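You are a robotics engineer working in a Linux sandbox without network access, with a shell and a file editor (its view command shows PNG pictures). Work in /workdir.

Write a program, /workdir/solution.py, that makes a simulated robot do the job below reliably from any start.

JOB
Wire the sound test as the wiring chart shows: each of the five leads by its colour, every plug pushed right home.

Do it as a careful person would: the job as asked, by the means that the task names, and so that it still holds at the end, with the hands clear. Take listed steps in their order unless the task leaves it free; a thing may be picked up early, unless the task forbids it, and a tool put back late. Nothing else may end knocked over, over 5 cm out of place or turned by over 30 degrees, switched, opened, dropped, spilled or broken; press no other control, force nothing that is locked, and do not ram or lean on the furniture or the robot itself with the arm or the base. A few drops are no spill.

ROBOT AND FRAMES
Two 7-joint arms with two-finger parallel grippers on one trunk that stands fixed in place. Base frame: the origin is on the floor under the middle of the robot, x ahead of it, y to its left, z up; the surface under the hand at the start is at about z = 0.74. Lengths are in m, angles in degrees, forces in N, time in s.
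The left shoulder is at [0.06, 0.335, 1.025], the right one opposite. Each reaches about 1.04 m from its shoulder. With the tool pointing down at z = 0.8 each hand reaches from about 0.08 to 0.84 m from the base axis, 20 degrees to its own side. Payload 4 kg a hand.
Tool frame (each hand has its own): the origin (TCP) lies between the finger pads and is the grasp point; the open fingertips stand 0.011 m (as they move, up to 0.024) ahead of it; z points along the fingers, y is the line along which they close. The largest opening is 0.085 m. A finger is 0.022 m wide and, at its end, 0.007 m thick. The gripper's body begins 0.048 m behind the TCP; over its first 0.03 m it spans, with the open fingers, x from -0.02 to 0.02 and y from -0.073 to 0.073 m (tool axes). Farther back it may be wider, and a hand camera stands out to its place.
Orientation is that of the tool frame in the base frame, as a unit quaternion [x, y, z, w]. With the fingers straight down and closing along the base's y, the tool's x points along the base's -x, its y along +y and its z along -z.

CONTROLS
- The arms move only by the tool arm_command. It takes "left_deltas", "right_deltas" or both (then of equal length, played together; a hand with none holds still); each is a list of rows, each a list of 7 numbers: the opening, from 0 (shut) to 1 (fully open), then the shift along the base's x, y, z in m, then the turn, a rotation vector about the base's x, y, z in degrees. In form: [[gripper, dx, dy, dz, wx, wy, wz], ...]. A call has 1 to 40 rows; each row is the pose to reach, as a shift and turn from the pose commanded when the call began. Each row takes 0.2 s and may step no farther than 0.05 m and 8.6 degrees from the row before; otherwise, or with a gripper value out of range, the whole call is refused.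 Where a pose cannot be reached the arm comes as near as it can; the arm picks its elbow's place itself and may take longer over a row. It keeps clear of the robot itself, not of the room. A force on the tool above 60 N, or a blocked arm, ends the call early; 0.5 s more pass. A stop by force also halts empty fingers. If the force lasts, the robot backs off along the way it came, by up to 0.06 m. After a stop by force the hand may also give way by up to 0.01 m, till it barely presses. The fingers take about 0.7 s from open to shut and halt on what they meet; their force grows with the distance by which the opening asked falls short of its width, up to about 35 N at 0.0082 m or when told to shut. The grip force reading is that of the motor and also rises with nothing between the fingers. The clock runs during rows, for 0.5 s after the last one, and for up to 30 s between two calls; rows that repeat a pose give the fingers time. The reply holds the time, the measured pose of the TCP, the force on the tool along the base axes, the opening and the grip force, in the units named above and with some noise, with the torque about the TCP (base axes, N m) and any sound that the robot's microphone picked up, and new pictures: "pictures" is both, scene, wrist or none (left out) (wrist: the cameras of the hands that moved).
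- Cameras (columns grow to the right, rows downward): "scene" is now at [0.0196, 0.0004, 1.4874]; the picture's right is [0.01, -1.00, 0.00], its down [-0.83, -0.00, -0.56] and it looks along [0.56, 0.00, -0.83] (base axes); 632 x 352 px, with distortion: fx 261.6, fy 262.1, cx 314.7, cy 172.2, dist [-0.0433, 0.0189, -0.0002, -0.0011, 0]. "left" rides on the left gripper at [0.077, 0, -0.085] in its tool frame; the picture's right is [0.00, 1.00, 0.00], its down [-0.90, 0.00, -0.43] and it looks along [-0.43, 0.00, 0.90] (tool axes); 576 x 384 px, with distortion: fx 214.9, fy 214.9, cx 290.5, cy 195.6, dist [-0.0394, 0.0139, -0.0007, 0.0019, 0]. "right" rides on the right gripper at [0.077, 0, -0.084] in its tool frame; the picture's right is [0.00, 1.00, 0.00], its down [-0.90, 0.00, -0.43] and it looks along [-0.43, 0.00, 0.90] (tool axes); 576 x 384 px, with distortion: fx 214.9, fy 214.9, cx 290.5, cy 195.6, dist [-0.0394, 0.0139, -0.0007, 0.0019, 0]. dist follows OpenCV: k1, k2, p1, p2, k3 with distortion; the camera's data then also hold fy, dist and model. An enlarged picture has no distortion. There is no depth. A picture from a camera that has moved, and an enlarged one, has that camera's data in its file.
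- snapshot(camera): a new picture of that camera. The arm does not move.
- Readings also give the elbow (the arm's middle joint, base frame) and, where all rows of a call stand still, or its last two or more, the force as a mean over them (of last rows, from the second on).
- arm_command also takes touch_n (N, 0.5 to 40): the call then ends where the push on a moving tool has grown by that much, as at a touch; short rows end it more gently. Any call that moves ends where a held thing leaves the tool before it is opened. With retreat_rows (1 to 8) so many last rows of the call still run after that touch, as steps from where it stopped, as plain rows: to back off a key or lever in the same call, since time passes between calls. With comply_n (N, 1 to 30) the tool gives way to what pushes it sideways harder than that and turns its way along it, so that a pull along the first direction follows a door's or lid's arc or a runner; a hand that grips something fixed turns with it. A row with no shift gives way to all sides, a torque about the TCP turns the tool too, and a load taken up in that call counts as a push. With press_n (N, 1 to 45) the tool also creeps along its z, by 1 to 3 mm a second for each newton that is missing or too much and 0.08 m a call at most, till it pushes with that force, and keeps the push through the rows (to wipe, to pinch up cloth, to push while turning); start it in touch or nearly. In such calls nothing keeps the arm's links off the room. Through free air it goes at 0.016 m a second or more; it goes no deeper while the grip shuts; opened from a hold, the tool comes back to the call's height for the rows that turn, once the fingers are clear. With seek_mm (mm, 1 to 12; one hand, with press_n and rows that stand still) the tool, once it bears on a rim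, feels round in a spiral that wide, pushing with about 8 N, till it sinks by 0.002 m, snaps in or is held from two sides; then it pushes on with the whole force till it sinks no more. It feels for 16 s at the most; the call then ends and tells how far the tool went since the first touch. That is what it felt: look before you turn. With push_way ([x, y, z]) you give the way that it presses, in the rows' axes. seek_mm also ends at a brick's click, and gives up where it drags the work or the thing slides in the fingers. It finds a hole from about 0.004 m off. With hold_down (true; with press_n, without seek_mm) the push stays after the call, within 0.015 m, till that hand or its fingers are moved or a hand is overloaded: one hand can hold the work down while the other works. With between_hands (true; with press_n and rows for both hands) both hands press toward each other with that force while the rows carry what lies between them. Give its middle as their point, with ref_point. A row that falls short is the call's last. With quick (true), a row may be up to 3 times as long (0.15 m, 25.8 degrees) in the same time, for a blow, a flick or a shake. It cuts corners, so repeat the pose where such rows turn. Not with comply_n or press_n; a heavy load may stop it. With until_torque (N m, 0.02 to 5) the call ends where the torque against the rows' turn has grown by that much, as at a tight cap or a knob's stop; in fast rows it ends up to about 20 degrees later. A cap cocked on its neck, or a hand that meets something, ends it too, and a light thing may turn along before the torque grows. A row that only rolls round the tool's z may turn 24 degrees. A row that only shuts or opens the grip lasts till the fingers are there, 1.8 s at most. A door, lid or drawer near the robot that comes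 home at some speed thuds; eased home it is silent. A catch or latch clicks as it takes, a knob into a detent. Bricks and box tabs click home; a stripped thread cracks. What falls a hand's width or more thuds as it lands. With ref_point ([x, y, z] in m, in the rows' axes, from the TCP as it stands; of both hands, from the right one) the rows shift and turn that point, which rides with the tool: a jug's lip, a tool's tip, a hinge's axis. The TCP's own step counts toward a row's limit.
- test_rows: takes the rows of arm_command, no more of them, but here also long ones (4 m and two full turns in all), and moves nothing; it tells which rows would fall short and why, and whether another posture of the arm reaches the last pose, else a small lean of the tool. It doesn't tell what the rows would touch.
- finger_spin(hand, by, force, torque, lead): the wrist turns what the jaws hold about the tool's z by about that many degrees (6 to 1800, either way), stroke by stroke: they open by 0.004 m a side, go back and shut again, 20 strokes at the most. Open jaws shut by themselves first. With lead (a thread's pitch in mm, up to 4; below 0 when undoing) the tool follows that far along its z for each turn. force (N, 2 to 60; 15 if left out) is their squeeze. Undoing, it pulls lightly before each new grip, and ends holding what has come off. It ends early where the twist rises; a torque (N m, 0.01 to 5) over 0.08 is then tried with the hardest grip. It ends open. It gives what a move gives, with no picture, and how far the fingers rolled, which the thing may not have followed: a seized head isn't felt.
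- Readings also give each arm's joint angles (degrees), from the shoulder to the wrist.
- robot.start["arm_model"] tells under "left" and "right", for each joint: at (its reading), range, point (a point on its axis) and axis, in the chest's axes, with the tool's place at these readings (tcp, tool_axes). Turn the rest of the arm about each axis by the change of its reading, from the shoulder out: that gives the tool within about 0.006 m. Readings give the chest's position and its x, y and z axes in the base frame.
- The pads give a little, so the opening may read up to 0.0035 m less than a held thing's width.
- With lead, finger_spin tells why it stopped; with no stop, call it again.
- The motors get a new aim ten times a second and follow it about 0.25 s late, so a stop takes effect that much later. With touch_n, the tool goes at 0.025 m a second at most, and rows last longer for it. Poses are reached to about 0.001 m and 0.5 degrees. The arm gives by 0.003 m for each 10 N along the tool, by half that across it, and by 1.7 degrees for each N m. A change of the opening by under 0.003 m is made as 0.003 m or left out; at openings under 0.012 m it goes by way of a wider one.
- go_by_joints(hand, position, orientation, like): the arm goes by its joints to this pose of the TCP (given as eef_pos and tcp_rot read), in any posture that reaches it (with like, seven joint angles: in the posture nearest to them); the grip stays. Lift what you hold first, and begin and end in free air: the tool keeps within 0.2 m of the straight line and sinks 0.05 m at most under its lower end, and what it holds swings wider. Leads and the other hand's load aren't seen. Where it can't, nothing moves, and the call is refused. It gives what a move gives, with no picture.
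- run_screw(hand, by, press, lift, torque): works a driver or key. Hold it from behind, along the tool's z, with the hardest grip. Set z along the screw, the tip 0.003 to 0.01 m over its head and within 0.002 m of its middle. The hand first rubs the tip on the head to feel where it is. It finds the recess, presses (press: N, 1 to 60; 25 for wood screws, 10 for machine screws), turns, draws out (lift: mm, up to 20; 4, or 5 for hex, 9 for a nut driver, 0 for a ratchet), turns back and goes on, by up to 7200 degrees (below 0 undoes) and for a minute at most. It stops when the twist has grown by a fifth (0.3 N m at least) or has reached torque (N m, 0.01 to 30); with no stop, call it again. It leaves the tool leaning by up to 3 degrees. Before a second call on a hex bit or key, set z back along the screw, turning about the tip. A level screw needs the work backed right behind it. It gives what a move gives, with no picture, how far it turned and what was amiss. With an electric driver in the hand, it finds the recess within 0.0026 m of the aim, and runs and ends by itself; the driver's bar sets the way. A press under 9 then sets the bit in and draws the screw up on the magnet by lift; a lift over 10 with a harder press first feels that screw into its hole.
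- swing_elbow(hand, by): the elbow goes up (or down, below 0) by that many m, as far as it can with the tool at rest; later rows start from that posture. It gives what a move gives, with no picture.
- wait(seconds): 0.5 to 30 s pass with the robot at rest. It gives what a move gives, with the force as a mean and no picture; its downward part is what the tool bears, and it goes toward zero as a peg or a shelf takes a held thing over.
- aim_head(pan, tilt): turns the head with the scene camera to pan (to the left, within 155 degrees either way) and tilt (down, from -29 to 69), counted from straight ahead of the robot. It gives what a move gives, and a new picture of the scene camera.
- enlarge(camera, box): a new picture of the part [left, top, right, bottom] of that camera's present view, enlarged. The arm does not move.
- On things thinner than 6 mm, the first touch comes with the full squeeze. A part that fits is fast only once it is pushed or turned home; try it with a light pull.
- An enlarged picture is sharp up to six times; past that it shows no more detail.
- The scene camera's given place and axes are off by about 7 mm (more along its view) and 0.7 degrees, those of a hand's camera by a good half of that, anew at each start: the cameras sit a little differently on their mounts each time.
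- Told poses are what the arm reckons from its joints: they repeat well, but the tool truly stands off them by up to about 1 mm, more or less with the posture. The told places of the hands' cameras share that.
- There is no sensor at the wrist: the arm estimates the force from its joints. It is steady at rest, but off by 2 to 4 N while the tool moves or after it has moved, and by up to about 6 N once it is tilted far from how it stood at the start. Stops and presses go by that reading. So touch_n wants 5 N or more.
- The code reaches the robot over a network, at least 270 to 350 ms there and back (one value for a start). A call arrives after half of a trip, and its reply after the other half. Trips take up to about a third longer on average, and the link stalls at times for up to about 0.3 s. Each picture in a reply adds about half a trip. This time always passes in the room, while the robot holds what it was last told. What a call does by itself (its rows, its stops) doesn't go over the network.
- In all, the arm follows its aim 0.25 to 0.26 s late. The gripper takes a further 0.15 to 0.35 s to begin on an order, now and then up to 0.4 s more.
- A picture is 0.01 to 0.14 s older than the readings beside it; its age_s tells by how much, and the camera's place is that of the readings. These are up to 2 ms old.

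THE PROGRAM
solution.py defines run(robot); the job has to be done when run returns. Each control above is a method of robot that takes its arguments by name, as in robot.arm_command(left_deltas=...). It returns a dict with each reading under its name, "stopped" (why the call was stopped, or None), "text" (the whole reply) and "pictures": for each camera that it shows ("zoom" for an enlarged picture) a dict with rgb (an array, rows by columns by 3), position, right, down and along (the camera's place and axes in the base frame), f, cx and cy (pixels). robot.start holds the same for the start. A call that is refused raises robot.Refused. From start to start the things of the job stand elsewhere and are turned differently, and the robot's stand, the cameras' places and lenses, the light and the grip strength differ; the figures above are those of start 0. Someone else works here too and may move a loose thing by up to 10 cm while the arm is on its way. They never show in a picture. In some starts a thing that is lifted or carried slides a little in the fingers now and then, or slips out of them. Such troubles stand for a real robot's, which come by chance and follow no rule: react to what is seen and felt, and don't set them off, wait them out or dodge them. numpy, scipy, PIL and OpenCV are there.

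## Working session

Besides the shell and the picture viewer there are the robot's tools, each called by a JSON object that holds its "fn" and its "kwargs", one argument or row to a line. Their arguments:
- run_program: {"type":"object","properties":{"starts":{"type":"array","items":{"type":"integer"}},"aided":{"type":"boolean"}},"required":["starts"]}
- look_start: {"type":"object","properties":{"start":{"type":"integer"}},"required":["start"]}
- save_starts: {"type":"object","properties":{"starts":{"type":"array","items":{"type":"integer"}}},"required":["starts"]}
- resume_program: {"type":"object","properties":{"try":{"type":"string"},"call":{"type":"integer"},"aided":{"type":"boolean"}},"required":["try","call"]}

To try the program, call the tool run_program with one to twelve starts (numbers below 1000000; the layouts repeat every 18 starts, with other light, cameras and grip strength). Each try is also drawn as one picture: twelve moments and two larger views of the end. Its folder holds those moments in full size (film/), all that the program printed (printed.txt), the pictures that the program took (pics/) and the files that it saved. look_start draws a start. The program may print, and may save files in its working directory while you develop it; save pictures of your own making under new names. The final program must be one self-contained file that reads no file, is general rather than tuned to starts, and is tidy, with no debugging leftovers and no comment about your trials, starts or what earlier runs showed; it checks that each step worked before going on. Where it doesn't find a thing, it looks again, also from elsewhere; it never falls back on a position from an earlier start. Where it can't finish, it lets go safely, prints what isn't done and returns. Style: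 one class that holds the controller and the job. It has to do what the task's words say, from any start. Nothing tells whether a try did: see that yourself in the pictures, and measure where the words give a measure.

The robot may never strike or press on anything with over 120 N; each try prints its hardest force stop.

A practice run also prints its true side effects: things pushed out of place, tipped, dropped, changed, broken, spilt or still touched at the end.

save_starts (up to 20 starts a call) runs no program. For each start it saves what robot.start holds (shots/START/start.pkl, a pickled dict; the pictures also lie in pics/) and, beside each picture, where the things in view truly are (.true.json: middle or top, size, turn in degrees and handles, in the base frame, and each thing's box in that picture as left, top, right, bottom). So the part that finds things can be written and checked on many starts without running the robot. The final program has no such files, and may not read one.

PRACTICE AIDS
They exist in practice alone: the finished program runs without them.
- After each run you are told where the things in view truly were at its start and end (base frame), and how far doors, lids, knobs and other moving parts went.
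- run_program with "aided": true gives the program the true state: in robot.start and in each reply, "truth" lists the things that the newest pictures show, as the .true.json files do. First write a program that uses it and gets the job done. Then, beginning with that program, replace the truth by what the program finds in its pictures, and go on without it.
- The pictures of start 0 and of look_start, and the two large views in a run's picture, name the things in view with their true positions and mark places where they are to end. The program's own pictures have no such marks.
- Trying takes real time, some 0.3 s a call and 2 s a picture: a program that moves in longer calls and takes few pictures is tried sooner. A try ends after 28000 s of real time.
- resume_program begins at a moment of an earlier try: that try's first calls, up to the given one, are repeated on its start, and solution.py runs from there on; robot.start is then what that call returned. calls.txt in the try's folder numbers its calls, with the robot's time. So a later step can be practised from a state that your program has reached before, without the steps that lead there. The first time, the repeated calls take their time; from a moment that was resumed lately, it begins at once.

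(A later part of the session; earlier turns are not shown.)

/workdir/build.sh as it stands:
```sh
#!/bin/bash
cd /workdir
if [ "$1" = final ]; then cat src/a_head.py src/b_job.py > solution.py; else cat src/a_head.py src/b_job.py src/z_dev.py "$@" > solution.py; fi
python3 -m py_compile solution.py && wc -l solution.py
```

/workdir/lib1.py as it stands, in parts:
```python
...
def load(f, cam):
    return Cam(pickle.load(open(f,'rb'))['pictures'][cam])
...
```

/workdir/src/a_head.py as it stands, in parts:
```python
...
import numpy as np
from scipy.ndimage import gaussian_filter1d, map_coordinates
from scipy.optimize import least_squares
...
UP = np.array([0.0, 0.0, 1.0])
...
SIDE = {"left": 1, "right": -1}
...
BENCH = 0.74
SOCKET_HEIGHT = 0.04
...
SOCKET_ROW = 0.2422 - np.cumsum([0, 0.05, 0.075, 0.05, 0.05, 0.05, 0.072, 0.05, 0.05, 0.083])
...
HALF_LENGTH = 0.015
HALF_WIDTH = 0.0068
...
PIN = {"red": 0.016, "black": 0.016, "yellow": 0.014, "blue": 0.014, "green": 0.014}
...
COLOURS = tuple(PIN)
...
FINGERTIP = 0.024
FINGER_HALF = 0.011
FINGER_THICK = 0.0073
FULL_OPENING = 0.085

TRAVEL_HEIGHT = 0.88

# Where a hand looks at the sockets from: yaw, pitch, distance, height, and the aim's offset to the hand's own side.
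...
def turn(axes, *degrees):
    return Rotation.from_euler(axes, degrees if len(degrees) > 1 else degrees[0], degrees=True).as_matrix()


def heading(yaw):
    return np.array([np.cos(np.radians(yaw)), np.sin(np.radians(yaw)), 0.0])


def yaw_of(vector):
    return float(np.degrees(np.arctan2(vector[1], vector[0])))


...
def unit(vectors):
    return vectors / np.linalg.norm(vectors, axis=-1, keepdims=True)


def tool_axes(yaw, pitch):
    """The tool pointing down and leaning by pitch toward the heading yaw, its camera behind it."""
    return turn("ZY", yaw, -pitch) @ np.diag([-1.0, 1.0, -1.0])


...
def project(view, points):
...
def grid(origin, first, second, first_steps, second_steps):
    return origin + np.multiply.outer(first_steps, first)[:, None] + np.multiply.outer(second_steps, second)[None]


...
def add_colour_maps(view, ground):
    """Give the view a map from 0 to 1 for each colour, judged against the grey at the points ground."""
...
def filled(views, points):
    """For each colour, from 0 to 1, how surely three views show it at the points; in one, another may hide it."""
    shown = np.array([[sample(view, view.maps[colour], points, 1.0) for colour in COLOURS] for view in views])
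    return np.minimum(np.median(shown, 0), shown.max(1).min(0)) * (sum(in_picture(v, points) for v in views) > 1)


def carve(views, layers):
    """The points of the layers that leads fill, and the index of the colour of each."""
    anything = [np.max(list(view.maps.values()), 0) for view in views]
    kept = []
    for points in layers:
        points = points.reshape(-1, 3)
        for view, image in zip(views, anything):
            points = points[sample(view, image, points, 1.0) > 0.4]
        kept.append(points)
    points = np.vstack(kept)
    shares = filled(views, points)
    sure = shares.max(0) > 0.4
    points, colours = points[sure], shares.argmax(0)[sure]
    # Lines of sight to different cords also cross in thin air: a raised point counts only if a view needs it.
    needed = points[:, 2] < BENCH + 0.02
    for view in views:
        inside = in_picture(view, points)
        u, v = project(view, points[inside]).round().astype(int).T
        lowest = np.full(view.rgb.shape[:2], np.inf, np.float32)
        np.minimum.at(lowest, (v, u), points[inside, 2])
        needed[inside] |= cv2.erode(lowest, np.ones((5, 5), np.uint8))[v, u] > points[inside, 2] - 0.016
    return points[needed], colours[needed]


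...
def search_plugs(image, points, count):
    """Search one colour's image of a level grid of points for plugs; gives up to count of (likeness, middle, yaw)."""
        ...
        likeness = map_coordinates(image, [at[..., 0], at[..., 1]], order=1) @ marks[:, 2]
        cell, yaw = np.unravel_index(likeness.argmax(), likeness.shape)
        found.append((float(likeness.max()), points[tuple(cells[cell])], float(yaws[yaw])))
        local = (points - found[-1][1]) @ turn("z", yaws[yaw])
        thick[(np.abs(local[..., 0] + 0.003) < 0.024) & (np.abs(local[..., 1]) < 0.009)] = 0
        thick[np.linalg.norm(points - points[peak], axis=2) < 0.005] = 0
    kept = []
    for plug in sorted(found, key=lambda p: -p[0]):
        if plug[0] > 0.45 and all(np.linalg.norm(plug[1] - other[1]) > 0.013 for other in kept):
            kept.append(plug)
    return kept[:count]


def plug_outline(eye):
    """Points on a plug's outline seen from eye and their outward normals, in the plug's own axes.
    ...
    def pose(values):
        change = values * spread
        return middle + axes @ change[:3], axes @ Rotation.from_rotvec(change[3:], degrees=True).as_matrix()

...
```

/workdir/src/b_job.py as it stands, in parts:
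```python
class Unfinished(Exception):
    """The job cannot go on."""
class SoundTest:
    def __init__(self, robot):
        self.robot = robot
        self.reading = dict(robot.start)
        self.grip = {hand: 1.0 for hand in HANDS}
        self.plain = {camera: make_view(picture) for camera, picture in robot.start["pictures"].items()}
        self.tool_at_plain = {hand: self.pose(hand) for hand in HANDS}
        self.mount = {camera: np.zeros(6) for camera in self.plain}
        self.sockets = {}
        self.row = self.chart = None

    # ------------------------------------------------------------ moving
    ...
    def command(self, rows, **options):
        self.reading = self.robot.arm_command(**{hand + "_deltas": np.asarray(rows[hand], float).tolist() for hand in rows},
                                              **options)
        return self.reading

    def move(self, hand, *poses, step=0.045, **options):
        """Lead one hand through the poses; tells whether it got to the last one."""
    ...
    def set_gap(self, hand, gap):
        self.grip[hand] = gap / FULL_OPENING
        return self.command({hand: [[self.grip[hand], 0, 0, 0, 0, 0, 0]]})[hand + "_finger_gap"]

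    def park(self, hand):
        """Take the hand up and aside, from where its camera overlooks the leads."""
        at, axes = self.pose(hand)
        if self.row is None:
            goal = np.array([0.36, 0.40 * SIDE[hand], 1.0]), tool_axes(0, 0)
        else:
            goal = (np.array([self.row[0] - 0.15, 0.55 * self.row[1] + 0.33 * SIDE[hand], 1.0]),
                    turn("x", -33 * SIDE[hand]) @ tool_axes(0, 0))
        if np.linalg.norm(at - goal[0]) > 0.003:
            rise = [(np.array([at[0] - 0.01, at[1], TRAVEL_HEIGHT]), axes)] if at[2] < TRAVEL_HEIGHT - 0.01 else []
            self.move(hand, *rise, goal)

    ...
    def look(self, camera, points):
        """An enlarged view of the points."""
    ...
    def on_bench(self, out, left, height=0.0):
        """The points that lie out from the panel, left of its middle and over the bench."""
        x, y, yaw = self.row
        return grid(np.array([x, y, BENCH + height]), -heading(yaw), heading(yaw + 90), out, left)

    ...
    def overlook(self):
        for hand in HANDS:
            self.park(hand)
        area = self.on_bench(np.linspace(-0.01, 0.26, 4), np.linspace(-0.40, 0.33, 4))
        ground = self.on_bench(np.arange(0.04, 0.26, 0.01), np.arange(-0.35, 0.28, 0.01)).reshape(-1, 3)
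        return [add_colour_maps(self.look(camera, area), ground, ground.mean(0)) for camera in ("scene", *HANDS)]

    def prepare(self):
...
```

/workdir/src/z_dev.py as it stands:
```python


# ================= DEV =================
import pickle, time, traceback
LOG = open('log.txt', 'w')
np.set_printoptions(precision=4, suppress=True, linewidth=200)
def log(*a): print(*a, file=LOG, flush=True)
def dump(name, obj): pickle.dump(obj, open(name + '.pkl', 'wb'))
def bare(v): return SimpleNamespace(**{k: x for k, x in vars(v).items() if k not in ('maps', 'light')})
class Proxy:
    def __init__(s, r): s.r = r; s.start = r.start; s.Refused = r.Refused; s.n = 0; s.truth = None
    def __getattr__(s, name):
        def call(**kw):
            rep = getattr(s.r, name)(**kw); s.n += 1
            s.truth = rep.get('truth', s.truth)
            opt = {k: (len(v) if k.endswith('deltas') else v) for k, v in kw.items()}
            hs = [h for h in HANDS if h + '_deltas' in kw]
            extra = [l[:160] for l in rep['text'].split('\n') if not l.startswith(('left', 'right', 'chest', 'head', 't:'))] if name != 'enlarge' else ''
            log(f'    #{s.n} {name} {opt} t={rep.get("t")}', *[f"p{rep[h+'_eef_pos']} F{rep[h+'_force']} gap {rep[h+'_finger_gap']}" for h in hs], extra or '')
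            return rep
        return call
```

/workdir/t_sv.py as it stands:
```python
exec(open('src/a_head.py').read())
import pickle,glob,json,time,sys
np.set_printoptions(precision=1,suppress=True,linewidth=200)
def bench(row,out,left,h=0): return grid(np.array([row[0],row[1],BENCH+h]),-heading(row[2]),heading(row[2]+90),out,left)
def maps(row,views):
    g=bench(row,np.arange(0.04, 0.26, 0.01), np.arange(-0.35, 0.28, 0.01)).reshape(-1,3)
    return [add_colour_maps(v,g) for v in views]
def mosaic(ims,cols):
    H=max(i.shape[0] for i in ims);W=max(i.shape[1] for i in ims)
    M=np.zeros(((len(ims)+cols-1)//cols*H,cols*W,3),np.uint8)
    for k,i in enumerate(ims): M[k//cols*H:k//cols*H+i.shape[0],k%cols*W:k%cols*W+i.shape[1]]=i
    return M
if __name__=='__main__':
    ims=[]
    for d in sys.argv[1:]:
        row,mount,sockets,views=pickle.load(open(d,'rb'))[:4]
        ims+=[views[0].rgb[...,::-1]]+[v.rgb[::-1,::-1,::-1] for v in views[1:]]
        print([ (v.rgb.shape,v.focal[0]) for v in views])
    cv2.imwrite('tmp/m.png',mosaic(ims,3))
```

View /workdir/tmp/m.png

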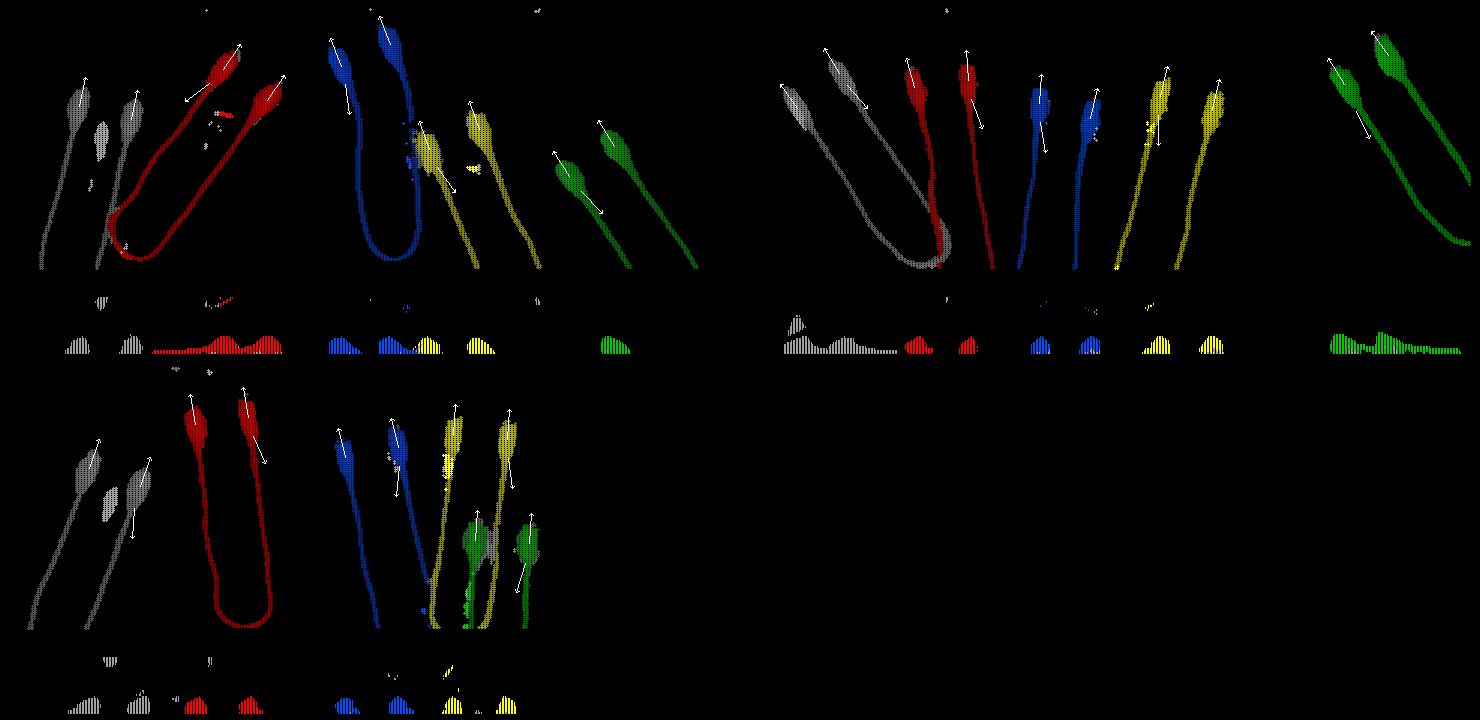

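```bash
cd /workdir && python3 - <<'E'
s=open('src/a_head.py').read()
s=s.replace("from scipy.ndimage import gaussian_filter1d, map_coordinates","from scipy.ndimage import find_objects, gaussian_filter1d, label, map_coordinates")
s=s.replace('''    return points[needed], colours[needed]
''','''    points, colours = points[needed], colours[needed]
    if len(points):
        cells = tuple(((points - points.min(0)) / 0.004).astype(int).T)
        space = np.zeros(np.max(cells, 1) + 1, bool)
        space[cells] = True
        pieces = label(space, np.ones((3, 3, 3)))[0]
        long = np.array([max(side.stop - side.start for side in box) > 10 for box in find_objects(pieces)])
        points, colours = points[long[pieces[cells] - 1]], colours[long[pieces[cells] - 1]]
    return points, colours
''')
s=s.replace('''        if plug[0] > 0.45 and all(np.linalg.norm(plug[1] - other[1]) > 0.013 for other in kept):
            kept.append(plug)''','''        apart = [(plug[1] - middle) @ turn("z", yaw) for _, middle, yaw in kept]
        if plug[0] > 0.5 and not any(abs(x + 0.008) < 0.03 and abs(y) < 0.01 for x, y, _ in apart):
            kept.append(plug)''')
s=s.replace('''TRAVEL_HEIGHT = 0.88
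''','''GRASP_PITCH = 10.0
GRASP_GAP = 0.026

# Heights for the empty hand's TCP and for a carried plug, and how far beside a cord's way a plug is still free (m).
TRAVEL_HEIGHT = 0.88
CARRY_HEIGHT = BENCH + SOCKET_HEIGHT + 0.028
LANE_MARGIN = 0.022
''')
s+='''

# ---------------------------------------------------------------- planning

def lane_gap(start, bend, places):
    """How far places lie beside the way of a cord that leaves a plug at start and curves toward its lead's bend.

    All are given as (out from the panel, to the left).
    """
    run = places[..., 0] - start[..., 0]
    drift = np.clip((run - 0.025) / 0.22, 0, 1) ** 2 * (bend[1] - start[..., 1])
    beside = np.abs(places[..., 1] - start[..., 1] - drift / 2) - np.abs(drift) / 2
    return np.maximum(beside, -run - 0.04)


def count_in_turn(covers):
    """How many plugs can be seated one after another, if seating plug i covers plug j where covers[i, j]."""
    waiting = np.ones(len(covers), bool)
    while True:
        ready = waiting & ~covers[:, waiting].any(1)
        if not ready.any():
            return int((~waiting).sum())
        waiting &= ~ready


def choose_step(plugs, cords):
    """The plug to take next, and the place to lay it aside at, or None if it is to be seated.

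    A seated plug's cord stands out over the bench, so a plug is seated once no other lies in that lane.
    """
    gaps = np.array([[1.0 if other is plug else lane_gap(plug.seat, plug.bend, other.places).min() for other in plugs]
                     for plug in plugs])
    merit = np.minimum(gaps.min(1), 0.04) - 0.005 * np.array([plug.failures for plug in plugs])
    if gaps.min(1).max() > LANE_MARGIN:
        return plugs[np.argmax(np.where(gaps.min(1) > LANE_MARGIN, merit, -1))], None
    best, step = 0.0, (plugs[merit.argmax()], None)
    for i, plug in enumerate(plugs):
        for spot, room in free_spots(plug, plugs, cords):
            places = spot + np.array([[-0.02, 0], [0, 0], [0.02, 0]])
            after = gaps.copy()
            after[:, i] = [1.0 if other is plug else lane_gap(other.seat, other.bend, places).min() for other in plugs]
            seated = count_in_turn(after <= LANE_MARGIN + 0.003)
            if seated and plug.moves < 2:
                sure = count_in_turn(after <= LANE_MARGIN + 0.01)
                score = seated + 0.3 * sure + 20 * room - 8 * np.linalg.norm(spot - plug.places[1]) + 2
                if score > best:
                    best, step = score, (plug, spot)
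    return step


def free_spots(plug, plugs, cords):
    """The places where the plug could be laid down clear of the others, each with its room to the sides."""
    spots = np.array(list(itertools.product(np.arange(0.075, 0.14, 0.015), np.arange(-0.35, 0.285, 0.005))))
    spots = spots[np.linalg.norm(spots - plug.places[1], axis=1) < 0.15]
    room = np.full(len(spots), 0.04)
    for other in plugs:
        if other is not plug:
            room = np.minimum(room, lane_gap(spots[:, None], plug.bend, other.places).min(1) - 0.005)
    foreign = cords[lane_gap(plug.places[1], plug.bend, cords) > 0.012][::3] if plug.free else cords[::3]
    for k, spot in enumerate(spots):
        near = np.abs(foreign[:, 0] - spot[0] + 0.003) < 0.03
        room[k] = np.abs(foreign[near, 1] - spot[1]).min(initial=room[k])
    return [(spot, space) for spot, space in zip(spots, room) if space > LANE_MARGIN]


def plan_grasp(plug, cloud, colours):
    """How to get the fingers down round a plug among the cords."""
    along, across, up = ((cloud - plug.middle) @ turn("z", plug.yaw)).T
    own = (colours == COLOURS.index(plug.colour)) & (np.abs(across) < 0.013) & (up < 0.02)
    shadow = (colours == COLOURS.index("black")) & ((up < 0) | (np.abs(across) < 0.013) & (up < 0.007))
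    foreign = ~own & ~shadow
    raised = foreign & (up > 0.001)
    at_tips = along + (up + 0.005) * np.tan(np.radians(GRASP_PITCH))

    def room(chosen, side):
        distances = np.sort(side * across[chosen & (side * across >= 0)])
        return min(distances[2], 0.03) if len(distances) > 2 else 0.03

    def in_way(shift):
        return np.abs(at_tips - shift) < FINGER_HALF + 0.002

    shift = max((-0.002, -0.006, 0.002), key=lambda s: min(0.02, *(room(raised & in_way(s), side) for side in (1, -1))))
    left, right = (room(raised & in_way(shift), side) for side in (1, -1))
    jaws = np.clip(np.array([left, right]) - FINGER_THICK - 0.003, HALF_WIDTH + 0.0025, GRASP_GAP / 2)
    entry = None
    if min(left, right) < 0.016:
        offsets = sorted(np.arange(-0.04, 0.041, 0.001), key=abs)
        hits = [(np.abs(across[raised & in_way(shift)] - offset) < FINGER_THICK + 0.004).sum() for offset in offsets]
        entry = offsets[np.argmin(np.maximum(hits, 2))]
    flat = foreign & ~raised & in_way(shift) & (across < jaws[0] + FINGER_THICK) & (across > -jaws[1] - FINGER_THICK)
    return SimpleNamespace(
        shift=shift, offset=(jaws[0] - jaws[1]) / 2, gap=jaws.sum(), entry=entry, room=min(left, right),
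        tips=0.0048 if flat.sum() > 4 or entry is not None else 0.0015,
        over_pin=(raised & (along > shift) & (along < 0.034) & (np.abs(across) < 0.008)).sum() > 4)


def tcp_over(place, yaw, tips):
    """Where the TCP is when the fingers, grasping at the place, keep tips clear of the bench."""
    lean = np.radians(GRASP_PITCH)
    height = BENCH + tips + FINGERTIP * np.cos(lean) + FINGER_HALF * np.sin(lean)
    return np.array([*place[:2], height]) - heading(yaw) * (height - BENCH - HALF_WIDTH) * np.tan(lean)
'''
open('src/a_head.py','w').write(s)

s=open('src/b_job.py').read()
s=s.replace('''        self.row = self.chart = None
''','''        self.row = self.chart = self.cloud = self.cloud_colours = None
        self.wired = set()
        self.moves, self.failures = [0] * len(SOCKET_ROW), [0] * len(SOCKET_ROW)
''')
s=s.replace('''add_colour_maps(self.look(camera, area), ground, ground.mean(0))''','''add_colour_maps(self.look(camera, area), ground)''')
s=s.replace('''np.arange(-0.35, 0.28, 0.01)).reshape(-1, 3)''','''np.arange(-0.35, 0.28, 0.01))''')
s=s.replace('''        if np.linalg.norm(at - goal[0]) > 0.003:
            rise''','''        if np.linalg.norm(at - goal[0]) > 0.015:
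            self.grip[hand] = 1.0 if at[2] > BENCH + 0.08 else self.grip[hand]
            rise''')
s+='''
    def in_panel(self, points):
        """Points as (out from the panel, to the left of its middle)."""
        return ((points - [*self.row[:2], 0]) @ turn("z", self.row[2]))[..., :2] * [-1, 1]

    def survey(self):
        """Look over the bench: check the seated plugs, map the cords, and give the loose plugs with their sockets."""
        views = self.overlook()
        for socket in sorted(self.wired):
            body = self.on_bench(np.arange(0.008, 0.025, 0.004), SOCKET_ROW[socket] + np.array([-0.003, 0.003]), SOCKET_HEIGHT)
            if filled(views, body)[COLOURS.index(self.chart[socket])].mean() < 0.4:
                self.wired.discard(socket)
        self.cloud, self.cloud_colours = carve(views, (
            self.on_bench(np.arange(0.008, 0.27, 0.002), np.arange(-0.42, 0.32, 0.0015), height)
            for height in np.arange(0.002, 0.058, 0.002)))
        points = self.on_bench(np.arange(0.008, 0.27, 0.001), np.arange(-0.42, 0.32, 0.001), HALF_WIDTH)
        plugs = []
        for colour, image in zip(COLOURS, filled(views, points)):
            sockets = [k for k, wanted in enumerate(self.chart) if wanted == colour and k not in self.wired]
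            found = search_plugs(image, points, len(sockets)) if sockets else []
            found.sort(key=lambda plug: -self.in_panel(plug[1])[1])
            if 0 < len(found) < len(sockets):
                sockets.sort(key=lambda k: abs(SOCKET_ROW[k] - self.in_panel(found[0][1])[1]))
            for socket, (_, middle, yaw) in zip(sockets, found):
                plug = SimpleNamespace(
                    colour=colour, middle=middle, yaw=yaw, socket=socket, seat=np.array([HALF_LENGTH, SOCKET_ROW[socket]]),
                    places=self.in_panel(middle + np.outer([0.02, 0, -0.02], heading(yaw))),
                    bend=self.in_panel(middle - 0.2 * heading(yaw)), moves=self.moves[socket], failures=self.failures[socket])
                plug.free = plan_grasp(plug, self.cloud, self.cloud_colours).entry is None
                plugs.append(plug)
        return plugs

    # ------------------------------------------------------------ handling plugs

    def holds_plug(self, hand):
        return abs(self.reading[hand + "_finger_gap"] - 2 * HALF_WIDTH) < 0.0022

    def withdraw(self, hand):
        """Open a little and rise along the fingers, clear of the cords."""
        self.set_gap(hand, 0.022)
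        at, axes = self.pose(hand)
        self.move(hand, (at - axes[:, 2] * max(0.04, BENCH + 0.095 - at[2]), axes), step=0.02)

    def inspect(self, hand, plug):
        """Look at a lying plug closely from two sides; gives its middle and axes, or None if it is not there."""
        axes = tool_axes(plug.yaw, GRASP_PITCH)
        hover = tcp_over(plug.middle, plug.yaw, 0) - 0.078 * axes[:, 2]
        frame = turn("z", plug.yaw)
        around = grid(plug.middle, frame[:, 0], frame[:, 1], np.linspace(-0.045, 0.035, 9), np.linspace(-0.04, 0.04, 9))
        self.grip[hand] = GRASP_GAP / FULL_OPENING
        beside = hover + [-0.005, 0.045 * SIDE[hand], 0.005]
        views = []
        for poses in ([(beside + 0.04 * UP, axes), (beside, axes)], [(hover, axes)]):
            if not self.move(hand, *poses):
                return None
            views.append(add_colour_maps(self.look(hand, around), around))
        middle, frame, match = fit_plug(views, plug.colour, plug.middle, frame, (0.003, 0.003, 0.002, 8, 5, 6))
        return (middle, frame) if match > 0.4 and np.linalg.norm(middle - plug.middle) < 0.009 else None

    def pick(self, hand, plug):
        """Grasp a plug and lift it; gives its middle and its heading in the tool's axes, or None."""
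        seen = self.inspect(hand, plug)
        if seen is None:
            return None
        middle, frame = seen
        plug.middle, plug.yaw = middle, yaw_of(frame[:, 0])
        grasp = plan_grasp(plug, self.cloud, self.cloud_colours)
        axes, ahead, left = tool_axes(plug.yaw, GRASP_PITCH), heading(plug.yaw), heading(plug.yaw + 90)
        place = middle + grasp.shift * ahead
        tips = max(grasp.tips, middle[2] - HALF_WIDTH - BENCH)

        def over(offset, height):
            return tcp_over(place, plug.yaw, tips) + offset * left - axes[:, 2] * (height - tips), axes

        top = middle[2] + HALF_WIDTH + 0.001 - BENCH
        if grasp.entry is None:
            self.grip[hand] = grasp.gap / FULL_OPENING
            self.move(hand, over(grasp.offset, 0.075), over(grasp.offset, 0.06), over(grasp.offset, top + 0.004), step=0.012)
        else:
            self.set_gap(hand, 0)
            self.move(hand, over(grasp.entry, 0.07), over(grasp.entry, top + 0.008), step=0.02)
            self.move(hand, over(grasp.entry, top), over(grasp.offset, top), step=0.004, touch_n=10)
            self.set_gap(hand, grasp.gap)
        if not self.move(hand, over(grasp.offset, tips), step=0.004, touch_n=8):
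            self.move(hand, (self.pose(hand)[0] + 0.001 * UP, axes))
        if abs(grasp.offset) > 0.001:
            self.move(hand, (self.pose(hand)[0] - 0.8 * grasp.offset * left, axes))
        self.set_gap(hand, 0)
        if not self.holds_plug(hand):
            self.withdraw(hand)
            return None
        at, axes = self.pose(hand)
        hold = SimpleNamespace(colour=plug.colour, middle=(middle - at) @ axes * [1, 0, 1], ahead=unit(frame[:, 0] @ axes * [1, 0, 1]))
        if grasp.over_pin:
            at = at + 0.002 * UP - 0.025 * ahead
            self.move(hand, (at, axes), step=0.008)
        self.move(hand, (at + UP * (CARRY_HEIGHT - middle[2]), axes), step=0.015)
        return hold

    def held_level(self, hold, middle, yaw):
        """The tool's pose that has the held plug level at middle, heading toward yaw."""
        axes = tool_axes(yaw, np.degrees(np.arctan2(hold.ahead[2], -hold.ahead[0])))
        return middle - axes @ hold.middle, axes

    def carry(self, hand, hold, middle, yaw):
        """Carry the plug over the cords and down to middle; tells whether it is still held."""
        if self.holds_plug(hand):
            self.move(hand, self.held_level(hold, np.array([*middle[:2], CARRY_HEIGHT]), yaw),
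                      self.held_level(hold, middle, yaw), step=0.015)
        return self.holds_plug(hand)

    def lay_down(self, hand, hold, spot):
        middle = self.on_bench([spot[0]], [spot[1]], HALF_WIDTH)[0, 0]
        if self.carry(hand, hold, middle + 0.015 * UP, self.row[2]):
            self.move(hand, self.held_level(hold, middle, self.row[2]), step=0.004, touch_n=6)
        self.withdraw(hand)

    def seat(self, hand, hold, socket):
        """Push the held plug home; tells whether it is fast there."""
        yaw, inward = self.row[2], heading(self.row[2])
        home = self.sockets[hand][socket] - HALF_LENGTH * inward
        if not self.carry(hand, hold, home - (PIN[hold.colour] + 0.016) * inward, yaw):
            return False
        self.check_hold(hand, hold, socket)
        self.move(hand, self.held_level(hold, home - (PIN[hold.colour] + 0.002) * inward, yaw), step=0.005)
        still = np.zeros((5, 7))
        reply = self.command({hand: still}, press_n=22, seek_mm=5, push_way=inward.tolist())
        snapped = "snap" in reply["text"]
        at = self.pose(hand)[0]
        short = (self.held_level(hold, home, yaw)[0] - at) @ inward
        self.command({hand: np.tile([0, *(-0.0025 * inward), 0, 0, 0], (4, 1))})
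        follows = (at - self.pose(hand)[0]) @ inward
        log('SEAT', hold.colour, socket, 'snap', snapped, 'short', round(short * 1000, 1), 'follows', round(follows * 1000, 1), 'off', (at - self.held_level(hold, home, yaw)[0]) * 1000)
        return follows < 0.0016 and short < 0.002

    def check_hold(self, hand, hold, socket):
        at, axes = self.pose(hand)
        return self.look(hand, grid(at + axes @ hold.middle, axes @ hold.ahead, axes[:, 1], [-0.04, 0.06], [-0.02, 0.02]))

    # ------------------------------------------------------------ the job

    def wire(self):
        self.prepare()
        for _ in range(20):
            plugs = self.survey()
            if len(self.wired) == len(SOCKET_ROW):
                return
            if not plugs:
                raise Unfinished("no loose plug is to be seen")
            cords = self.in_panel(self.cloud[self.cloud[:, 2] > BENCH + 0.005])
            plug, spot = choose_step(plugs, cords)
            goal = plug.seat if spot is None else spot
            hand = "left" if self.on_bench([0], [(goal[1] + plug.places[1, 1]) / 2])[0, 0, 1] > 0 else "right"
            hold = self.pick(hand, plug)
            if hold is None:
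                self.failures[plug.socket] += 1
            elif spot is not None:
                self.moves[plug.socket] += 1
                self.lay_down(hand, hold, spot)
            elif self.seat(hand, hold, plug.socket):
                self.wired.add(plug.socket)
                self.withdraw(hand)
            else:
                self.failures[plug.socket] += 1
                if self.holds_plug(hand):
                    at, axes = self.pose(hand)
                    self.move(hand, (at - 0.03 * heading(self.row[2]), axes), step=0.005)
                self.lay_down(hand, hold, plug.places[1])
        raise Unfinished("too many attempts failed")


def run(robot):
    SoundTest(robot).wire()
'''
open('src/b_job.py','w').write(s)
E
cat > src/y_dev.py <<'E'
_choose, _fit, _plan = choose_step, fit_plug, plan_grasp
def choose_step(plugs, cords):
    p, spot = _choose(plugs, cords)
    log('  loose:', *[f"{q.colour}{q.socket}({q.places[1,0]*1000:.0f},{q.places[1,1]*1000:.0f},{q.yaw:.0f}{'' if q.free else ' COVERED'})" for q in plugs])
    log('STEP', JOB.k, p.colour, p.socket, 'stage at' if spot is not None else 'seat', spot)
    return p, spot
def fit_plug(views, colour, middle, axes, spread, *a, **k):
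    r = _fit(views, colour, middle, axes, spread, *a, **k)
    JOB.nf += 1; dump(f'fit{JOB.k}_{JOB.nf}', ([bare(v) for v in views], colour, middle, axes, spread, r, JOB.robot.truth))
    log('FIT', colour, 'mid', r[0], 'moved', np.round((r[0] - middle) @ axes * 1000, 1), 'rot', np.round(Rotation.from_matrix(axes.T @ r[1]).as_rotvec(degrees=True), 1), 'match', round(r[2], 2), JOB.true(colour, r[0]))
    return r
class Dev(SoundTest):
    k = nf = 0
    def true(s, colour, near):
        T = [t for t in (s.robot.truth or []) if t['name'] == colour + ' plug']
        if not T: return ''
        t = min(T, key=lambda t: np.linalg.norm(t['centre'] - near)); y = t['yaw'] + 90
        return f"true-est {np.round((t['centre'] - heading(y) * (PIN[colour] - .01) / 2 - near) * 1000, 1)} yaw {y} tilt {t.get('tilt')}"
    def overlook(s, *a):
        v = super().overlook(*a); s.k += 1; s.nf = 0
        dump(f'survey{s.k}', (s.row, s.mount, s.sockets, [bare(x) for x in v], set(s.wired), s.chart))
        return v
    def survey(s, *a):
        w = set(s.wired); r = super().survey(*a)
        if w != s.wired: log('WIRED CHANGED', w, s.wired)
        return r
    def pick(s, hand, plug):
        h = super().pick(hand, plug)
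        log('PICK', hand, _plan(plug, s.cloud, s.cloud_colours), h and (h.middle, h.ahead)); return h
    def check_hold(s, hand, hold, *a):
        at, axes = s.pose(hand); was = SimpleNamespace(**vars(hold))
        v = super().check_hold(hand, hold, *a)
        log('HOLD', s.true(hold.colour, at + axes @ hold.middle))
        dump(f'hold{s.k}', (v, was, at, axes, s.robot.truth, s.sockets[hand][a[0]])); return v
def run(robot):
    global JOB
    JOB = Dev(Proxy(robot)); t0 = time.time()
    try: JOB.wire()
    except Exception: log(traceback.format_exc()); print(traceback.format_exc()[-300:])
    print('wired', len(JOB.wired), 'rounds', JOB.k, 'real', round(time.time() - t0))
E
./build.sh src/y_dev.py
```

```text
930 solution.py
```

{"fn": "run_program", "kwargs": {
  "starts": [0],
  "aided": true
}}

```text
start 0: the program ran to its end; ended at 650 s after 310 calls; force stops 0; side effects: none; picture: runs/008_start0/film.png
truly, at the start (base frame, m): red lead middle [0.44, 0.183, 0.743]; red plug middle [0.557, 0.132, 0.747], turned -126.0 degrees; red plug middle [0.525, 0.088, 0.747], turned -126.0 degrees; black lead middle [0.393, 0.28, 0.743]; black plug middle [0.519, 0.277, 0.747], turned -103.0 degrees; black plug middle [0.507, 0.225, 0.747], turned -103.0 degrees; yellow lead middle [0.371, -0.142, 0.743]; yellow plug middle [0.474, -0.07, 0.747], turned -67.0 degrees; yellow plug middle [0.494, -0.12, 0.747], turned -67.0 degrees; blue lead middle [0.45, -0.031, 0.743]; blue plug middle [0.558, 0.019, 0.747], turned -67.0 degrees; blue plug middle [0.58, -0.031, 0.747], turned -67.0 degrees; green lead middle [0.361, -0.302, 0.743]; green plug middle [0.447, -0.21, 0.747], turned -56.0 degrees; green plug middle [0.477, -0.255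, 0.747], turned -56.0 degrees; pressure peg middle [0.438, -0.45, 0.769], turned -90.0 degrees
truly, at the end (base frame, m): red lead middle [0.494, 0.182, 0.763]; red plug middle [0.61, 0.27, 0.78], turned -90.0 degrees; red plug middle [0.61, 0.095, 0.78], turned -90.0 degrees; black lead middle [0.49, 0.196, 0.76]; black plug middle [0.61, 0.22, 0.78], turned -90.0 degrees; black plug middle [0.61, 0.145, 0.78], turned -90.0 degrees; yellow lead middle [0.501, -0.065, 0.761]; yellow plug middle [0.609, 0.045, 0.78], turned -90.0 degrees; yellow plug middle [0.609, -0.177, 0.78], turned -90.0 degrees; blue lead middle [0.492, -0.017, 0.761]; blue plug middle [0.609, -0.005, 0.78], turned -90.0 degrees; blue plug middle [0.609, -0.077, 0.78], turned -90.0 degrees; green lead middle [0.491, -0.196, 0.761]; green plug middle [0.609, -0.127, 0.78], turned -89.0 degrees; green plug middle [0.609, -0.26, 0.78], turned -90.0 degrees; pressure peg middle [0.484, -0.45, 0.769], turned -90.0 degrees
wired 10 rounds 16 real 931
```

```bash
cd /workdir && cp solution.py tmp/sol_008.py; grep -v '^    #' runs/008_start0/log.txt | sed 's/np.float64//g; s/namespace//; s/np.True_/T/g; s/np.False_/F/g' | sed -E 's/(0\.[0-9]{4})[0-9]+/\1/g' | grep -v '^  loose' | cut -c1-210; grep -c . runs/008_start0/log.txt; grep -E "stopped|left the|thud" runs/008_start0/log.txt | grep -v press_n | cut -c1-330
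```

```text
STEP 1 green 9 seat None
FIT green mid [ 0.4758 -0.2542  0.7452] moved [ 0.6 -0.  -1.6] rot [1.8 4.  2.9] match 0.93 true-est [-0.5 -1.9  1.8] yaw 34.0 tilt 90
PICK right (shift=-0.002, offset=(0.0), gap=(0.026), entry=None, room=0.03, tips=0.0015, over_pin=F) (array([-0.0012, -0.    ,  0.023 ]), array([-0.9709,  0.    ,  0.2397]))
HOLD true-est [-1.4 -0.3  1.8] yaw 0.0 tilt 94
SEAT green 9 snap True short -2.8 follows 0.0 off [ 2.8347  0.0886 -0.5396]
STEP 2 red 3 seat None
FIT red mid [0.524  0.0904 0.745 ] moved [ 2.8  0.6 -1.8] rot [-2.7  4.6 -0.2] match 0.87 true-est [-1.5 -0.7  2. ] yaw -36.0 tilt 90
PICK left (shift=-0.002, offset=(0.0), gap=(0.026), entry=None, room=0.03, tips=0.0015, over_pin=F) (array([-0.0006,  0.    ,  0.0229]), array([-0.967 , -0.    ,  0.2549]))
HOLD true-est [-0.8 -0.2  2.5] yaw 0.0 tilt 95
SEAT red 3 snap False short 13.9 follows 0.3 off [-13.8547  -4.0635   9.4062]
STEP 3 red 3 seat None
FIT red mid [0.5224 0.0926 0.7449] moved [ 0.9 -0.  -1.9] rot [-1.9  2.4 -0.9] match 0.94 true-est [-0.4 -0.8  2.1] yaw 3.0 tilt 90
PICK left (shift=-0.002, offset=(0.0), gap=(0.026), entry=None, room=0.03, tips=0.0015, over_pin=F) (array([-0.0011, -0.    ,  0.0229]), array([-0.976 ,  0.    ,  0.2178]))
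HOLD true-est [-1.   0.   2.4] yaw 1.0 tilt 92
SEAT red 3 snap True short -2.4 follows 0.0 off [ 2.4266 -1.3643 -1.2566]
STEP 4 black 2 stage at [0.12 0.16]
FIT black mid [0.5055 0.2263 0.7443] moved [ 2.6 -0.7 -2.5] rot [-3.9  4.4 -1.8] match 0.8 true-est [-1.4 -0.6  2.7] yaw -13.0 tilt 90
PICK left (shift=-0.002, offset=(-0.0014), gap=(0.0231), entry=None, room=(0.0204), tips=0.0015, over_pin=F) (array([-0.0012,  0.    ,  0.0232]), array([-0.969 , -0.    ,  0.2469]))
STEP 5 black 1 seat None
FIT black mid [0.5182 0.2787 0.7441] moved [ 3.3 -0.2 -2.7] rot [-3.1  4.3 -1.8] match 0.83 true-est [-2.1 -1.1  2.9] yaw -13.0 tilt 90
PICK left (shift=-0.002, offset=(0.0), gap=(0.026), entry=None, room=0.03, tips=0.0015, over_pin=F) (array([-0.0009, -0.    ,  0.0232]), array([-0.9693,  0.    ,  0.2459]))
HOLD true-est [-1.3 -0.1  2.9] yaw 0.0 tilt 96
SEAT black 1 snap True short -5.2 follows 0.1 off [ 5.2058 -0.2361 -2.2418]
STEP 6 red 0 seat None
FIT red mid [0.5566 0.1363 0.7437] moved [ 2.3  0.1 -3.1] rot [-1.9  2.5 -0.9] match 0.96 true-est [-2.5 -0.7  3.3] yaw -12.0 tilt 90
PICK left (shift=-0.002, offset=(0.0), gap=(0.026), entry=None, room=0.03, tips=0.0015, over_pin=F) (array([-0.0008,  0.    ,  0.0243]), array([-0.9768,  0.    ,  0.2144]))
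HOLD true-est [-2.  -0.3  3.7] yaw 0.0 tilt 93
SEAT red 0 snap False short 13.0 follows 0.3 off [-13.0169  11.2747  -2.8801]
STEP 7 red 0 seat None
FIT red mid [0.5545 0.1378 0.7442] moved [ 1.2 -0.8 -2.6] rot [-2.5  2.4 -1.1] match 0.94 true-est [-1.5 -0.5  2.8] yaw -5.0 tilt 90
PICK left (shift=-0.002, offset=(0.0), gap=(0.026), entry=None, room=0.03, tips=0.0015, over_pin=F) (array([-0.0011,  0.    ,  0.0242]), array([-0.9754,  0.    ,  0.2203]))
HOLD true-est [-1.2 -0.   2.6] yaw 0.0 tilt 97
SEAT red 0 snap False short 13.8 follows 0.4 off [-13.8076   1.8757   7.9362]
STEP 8 red 0 seat None
FIT red mid [0.5547 0.1399 0.7449] moved [ 0.4  0.3 -1.9] rot [-3.3  2.4  0.9] match 0.93 true-est [-0.7 -0.8  2.1] yaw -3.0 tilt 90
PICK left (shift=-0.002, offset=(0.0), gap=(0.026), entry=None, room=0.03, tips=0.0015, over_pin=F) (array([-0.0008,  0.    ,  0.0228]), array([-0.976 ,  0.    ,  0.2176]))
HOLD true-est [-1.1  0.3  2.2] yaw 0.0 tilt 92
SEAT red 0 snap True short -2.4 follows 0.1 off [ 2.3683 -0.6259 -0.9517]
STEP 9 black 2 seat None
FIT black mid [0.5038 0.1876 0.7433] moved [ 1.6 -1.  -3.5] rot [-3.   3.7 -1.7] match 0.84 true-est [-1.8 -1.5  3.7] yaw -1.0 tilt 90
PICK left (shift=-0.002, offset=(0.0), gap=(0.026), entry=None, room=0.03, tips=0.0015, over_pin=F) (array([-0.0011, -0.    ,  0.0245]), array([-0.9708,  0.    ,  0.2397]))
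HOLD true-est [-2.6 -0.7  3.6] yaw 0.0 tilt 94
SEAT black 2 snap True short -4.3 follows 0.0 off [ 4.3467 -0.1124 -2.9031]
STEP 10 blue 5 stage at [0.135 0.05 ]
FIT blue mid [0.5578 0.0196 0.744 ] moved [ 1.4  0.5 -2.8] rot [-3.8  2.   2.5] match 0.94 true-est [-1.6 -1.4  3. ] yaw 23.0 tilt 90
PICK left (shift=-0.002, offset=(0.0), gap=(0.026), entry=None, room=0.03, tips=0.0015, over_pin=F) (array([-0.0013, -0.    ,  0.0235]), array([-0.9779, -0.    ,  0.2089]))
STEP 11 yellow 4 seat None
FIT yellow mid [ 0.4718 -0.0696  0.7454] moved [ 1.2  0.6 -1.4] rot [4.1 4.1 3.4] match 0.89 true-est [ 0.4 -1.2  1.6] yaw 23.0 tilt 90
PICK right (shift=-0.002, offset=(0.0), gap=(0.026), entry=None, room=0.03, tips=0.0015, over_pin=F) (array([-0.0011,  0.    ,  0.0228]), array([-0.9691, -0.    ,  0.2466]))
HOLD true-est [-0.9 -0.1  1.9] yaw 0.0 tilt 94
SEAT yellow 4 snap True short -3.6 follows 0.1 off [ 3.5902  0.9183 -0.3515]
STEP 12 blue 6 seat None
FIT blue mid [ 0.5775 -0.0298  0.7454] moved [-0.1  0.5 -1.4] rot [4.  3.5 3.1] match 0.93 true-est [-0.4 -1.8  1.6] yaw 18.0 tilt 90
PICK right (shift=-0.002, offset=(0.0), gap=(0.026), entry=None, room=0.03, tips=0.0015, over_pin=F) (array([-0.0012, -0.    ,  0.0223]), array([-0.972 , -0.    ,  0.2351]))
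HOLD true-est [-0.5 -0.   1.5] yaw 0.0 tilt 93
SEAT blue 6 snap True short -2.4 follows 0.1 off [ 2.4171  0.4664 -0.0836]
STEP 13 blue 5 seat None
FIT blue mid [0.4895 0.082  0.7451] moved [ 0.1  0.4 -1.7] rot [-4.6  2.7  0.7] match 0.91 true-est [-0.4 -1.4  1.9] yaw 13.0 tilt 90
PICK left (shift=-0.002, offset=(0.0014), gap=(0.0230), entry=None, room=(0.0203), tips=0.0015, over_pin=F) (array([-0.0008,  0.    ,  0.0233]), array([-0.9759, -0.    ,  0.2184]))
HOLD true-est [-0.7 -0.5  2. ] yaw 0.0 tilt 96
SEAT blue 5 snap True short -3.2 follows 0.1 off [ 3.2465 -1.2534 -0.0673]
STEP 14 yellow 8 seat None
FIT yellow mid [ 0.5101 -0.1236  0.7442] moved [ 0.8 -0.9 -2.6] rot [ 3.3  2.6 -0.3] match 0.92 true-est [-1.7 -0.2  2.8] yaw -37.0 tilt 90
PICK right (shift=-0.002, offset=(0.0), gap=(0.026), entry=None, room=0.03, tips=0.0015, over_pin=F) (array([-0.0019, -0.    ,  0.0238]), array([-0.9764, -0.    ,  0.2162]))
HOLD true-est [-1.1 -0.5  2.5] yaw 0.0 tilt 92
SEAT yellow 8 snap True short -2.8 follows 0.1 off [ 2.7642  0.1263 -0.6485]
STEP 15 green 7 seat None
FIT green mid [ 0.4457 -0.2095  0.7448] moved [-0.3  0.4 -2. ] rot [1.9 3.5 2.6] match 0.95 true-est [-0.4 -1.7  2.2] yaw 34.0 tilt 90
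PICK right (shift=-0.002, offset=(0.0), gap=(0.026), entry=None, room=0.03, tips=0.0015, over_pin=F) (array([-0.0019,  0.    ,  0.0225]), array([-0.974 ,  0.    ,  0.2267]))
HOLD true-est [-1.  -0.4  0.8] yaw 1.0 tilt 98
SEAT green 7 snap True short -4.6 follows 0.1 off [ 4.6334 -0.4355  0.7666]
396
```

View /workdir/runs/008_start0/film.png

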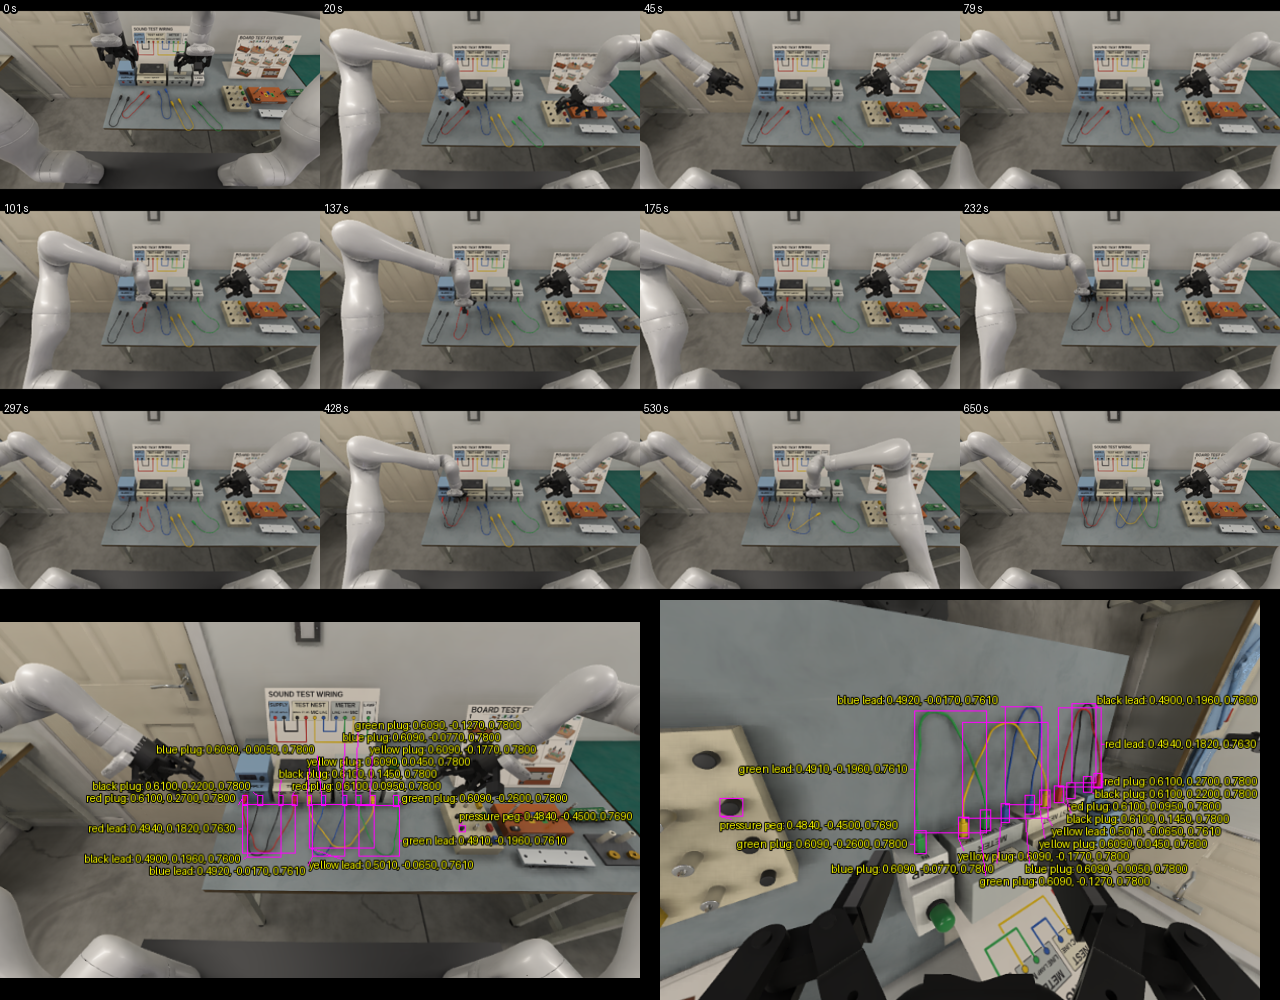

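```bash
cd /workdir && cat > t_fit.py <<'E'
exec(open('t_sv.py').read().split("if __name__")[0])
def draw(v,m,F,col,im,S=1):
    rim,n,part=plug_outline(F.T@(v.origin-m))
    for u in project(v,m+rim@F.T): cv2.circle(im,(int(round((u[0]+.5)*S*16-8)),int(round((u[1]+.5)*S*16-8))),16,col,-1,cv2.LINE_AA,4)
def prep(views,middle,axes):
    around = grid(middle, axes[:, 0], axes[:, 1], np.linspace(-0.045, 0.035, 9), np.linspace(-0.04, 0.04, 9))
    return [add_colour_maps(v,around) for v in views]
if __name__=='__main__':
    ims=[]
    for f in sys.argv[1:]:
        views,colour,middle,axes,spread,r,truth=pickle.load(open(f,'rb')); views=prep(views,middle,axes)
        r=fit_plug(views,colour,middle,axes,spread)
        for v in views:
            im=v.rgb[...,::-1].copy(); draw(v,r[0],r[1],(255,255,255),im)
            c=project(v,r[0]).astype(int); x0=max(0,c[0]-130); y0=max(0,c[1]-150)
            ims.append(cv2.resize(im[y0:y0+270,x0:x0+260][::-1,::-1],None,fx=1.5,fy=1.5))
            ims.append(cv2.resize(np.uint8(255*np.dstack([v.maps[colour]]*3))[y0:y0+270,x0:x0+260][::-1,::-1],None,fx=1.5,fy=1.5))
    cv2.imwrite('tmp/m.png',mosaic(ims,4))
E
python3 t_fit.py runs/008_start0/fit{2,5,13}_1.pkl
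```

```text
(no output)
```

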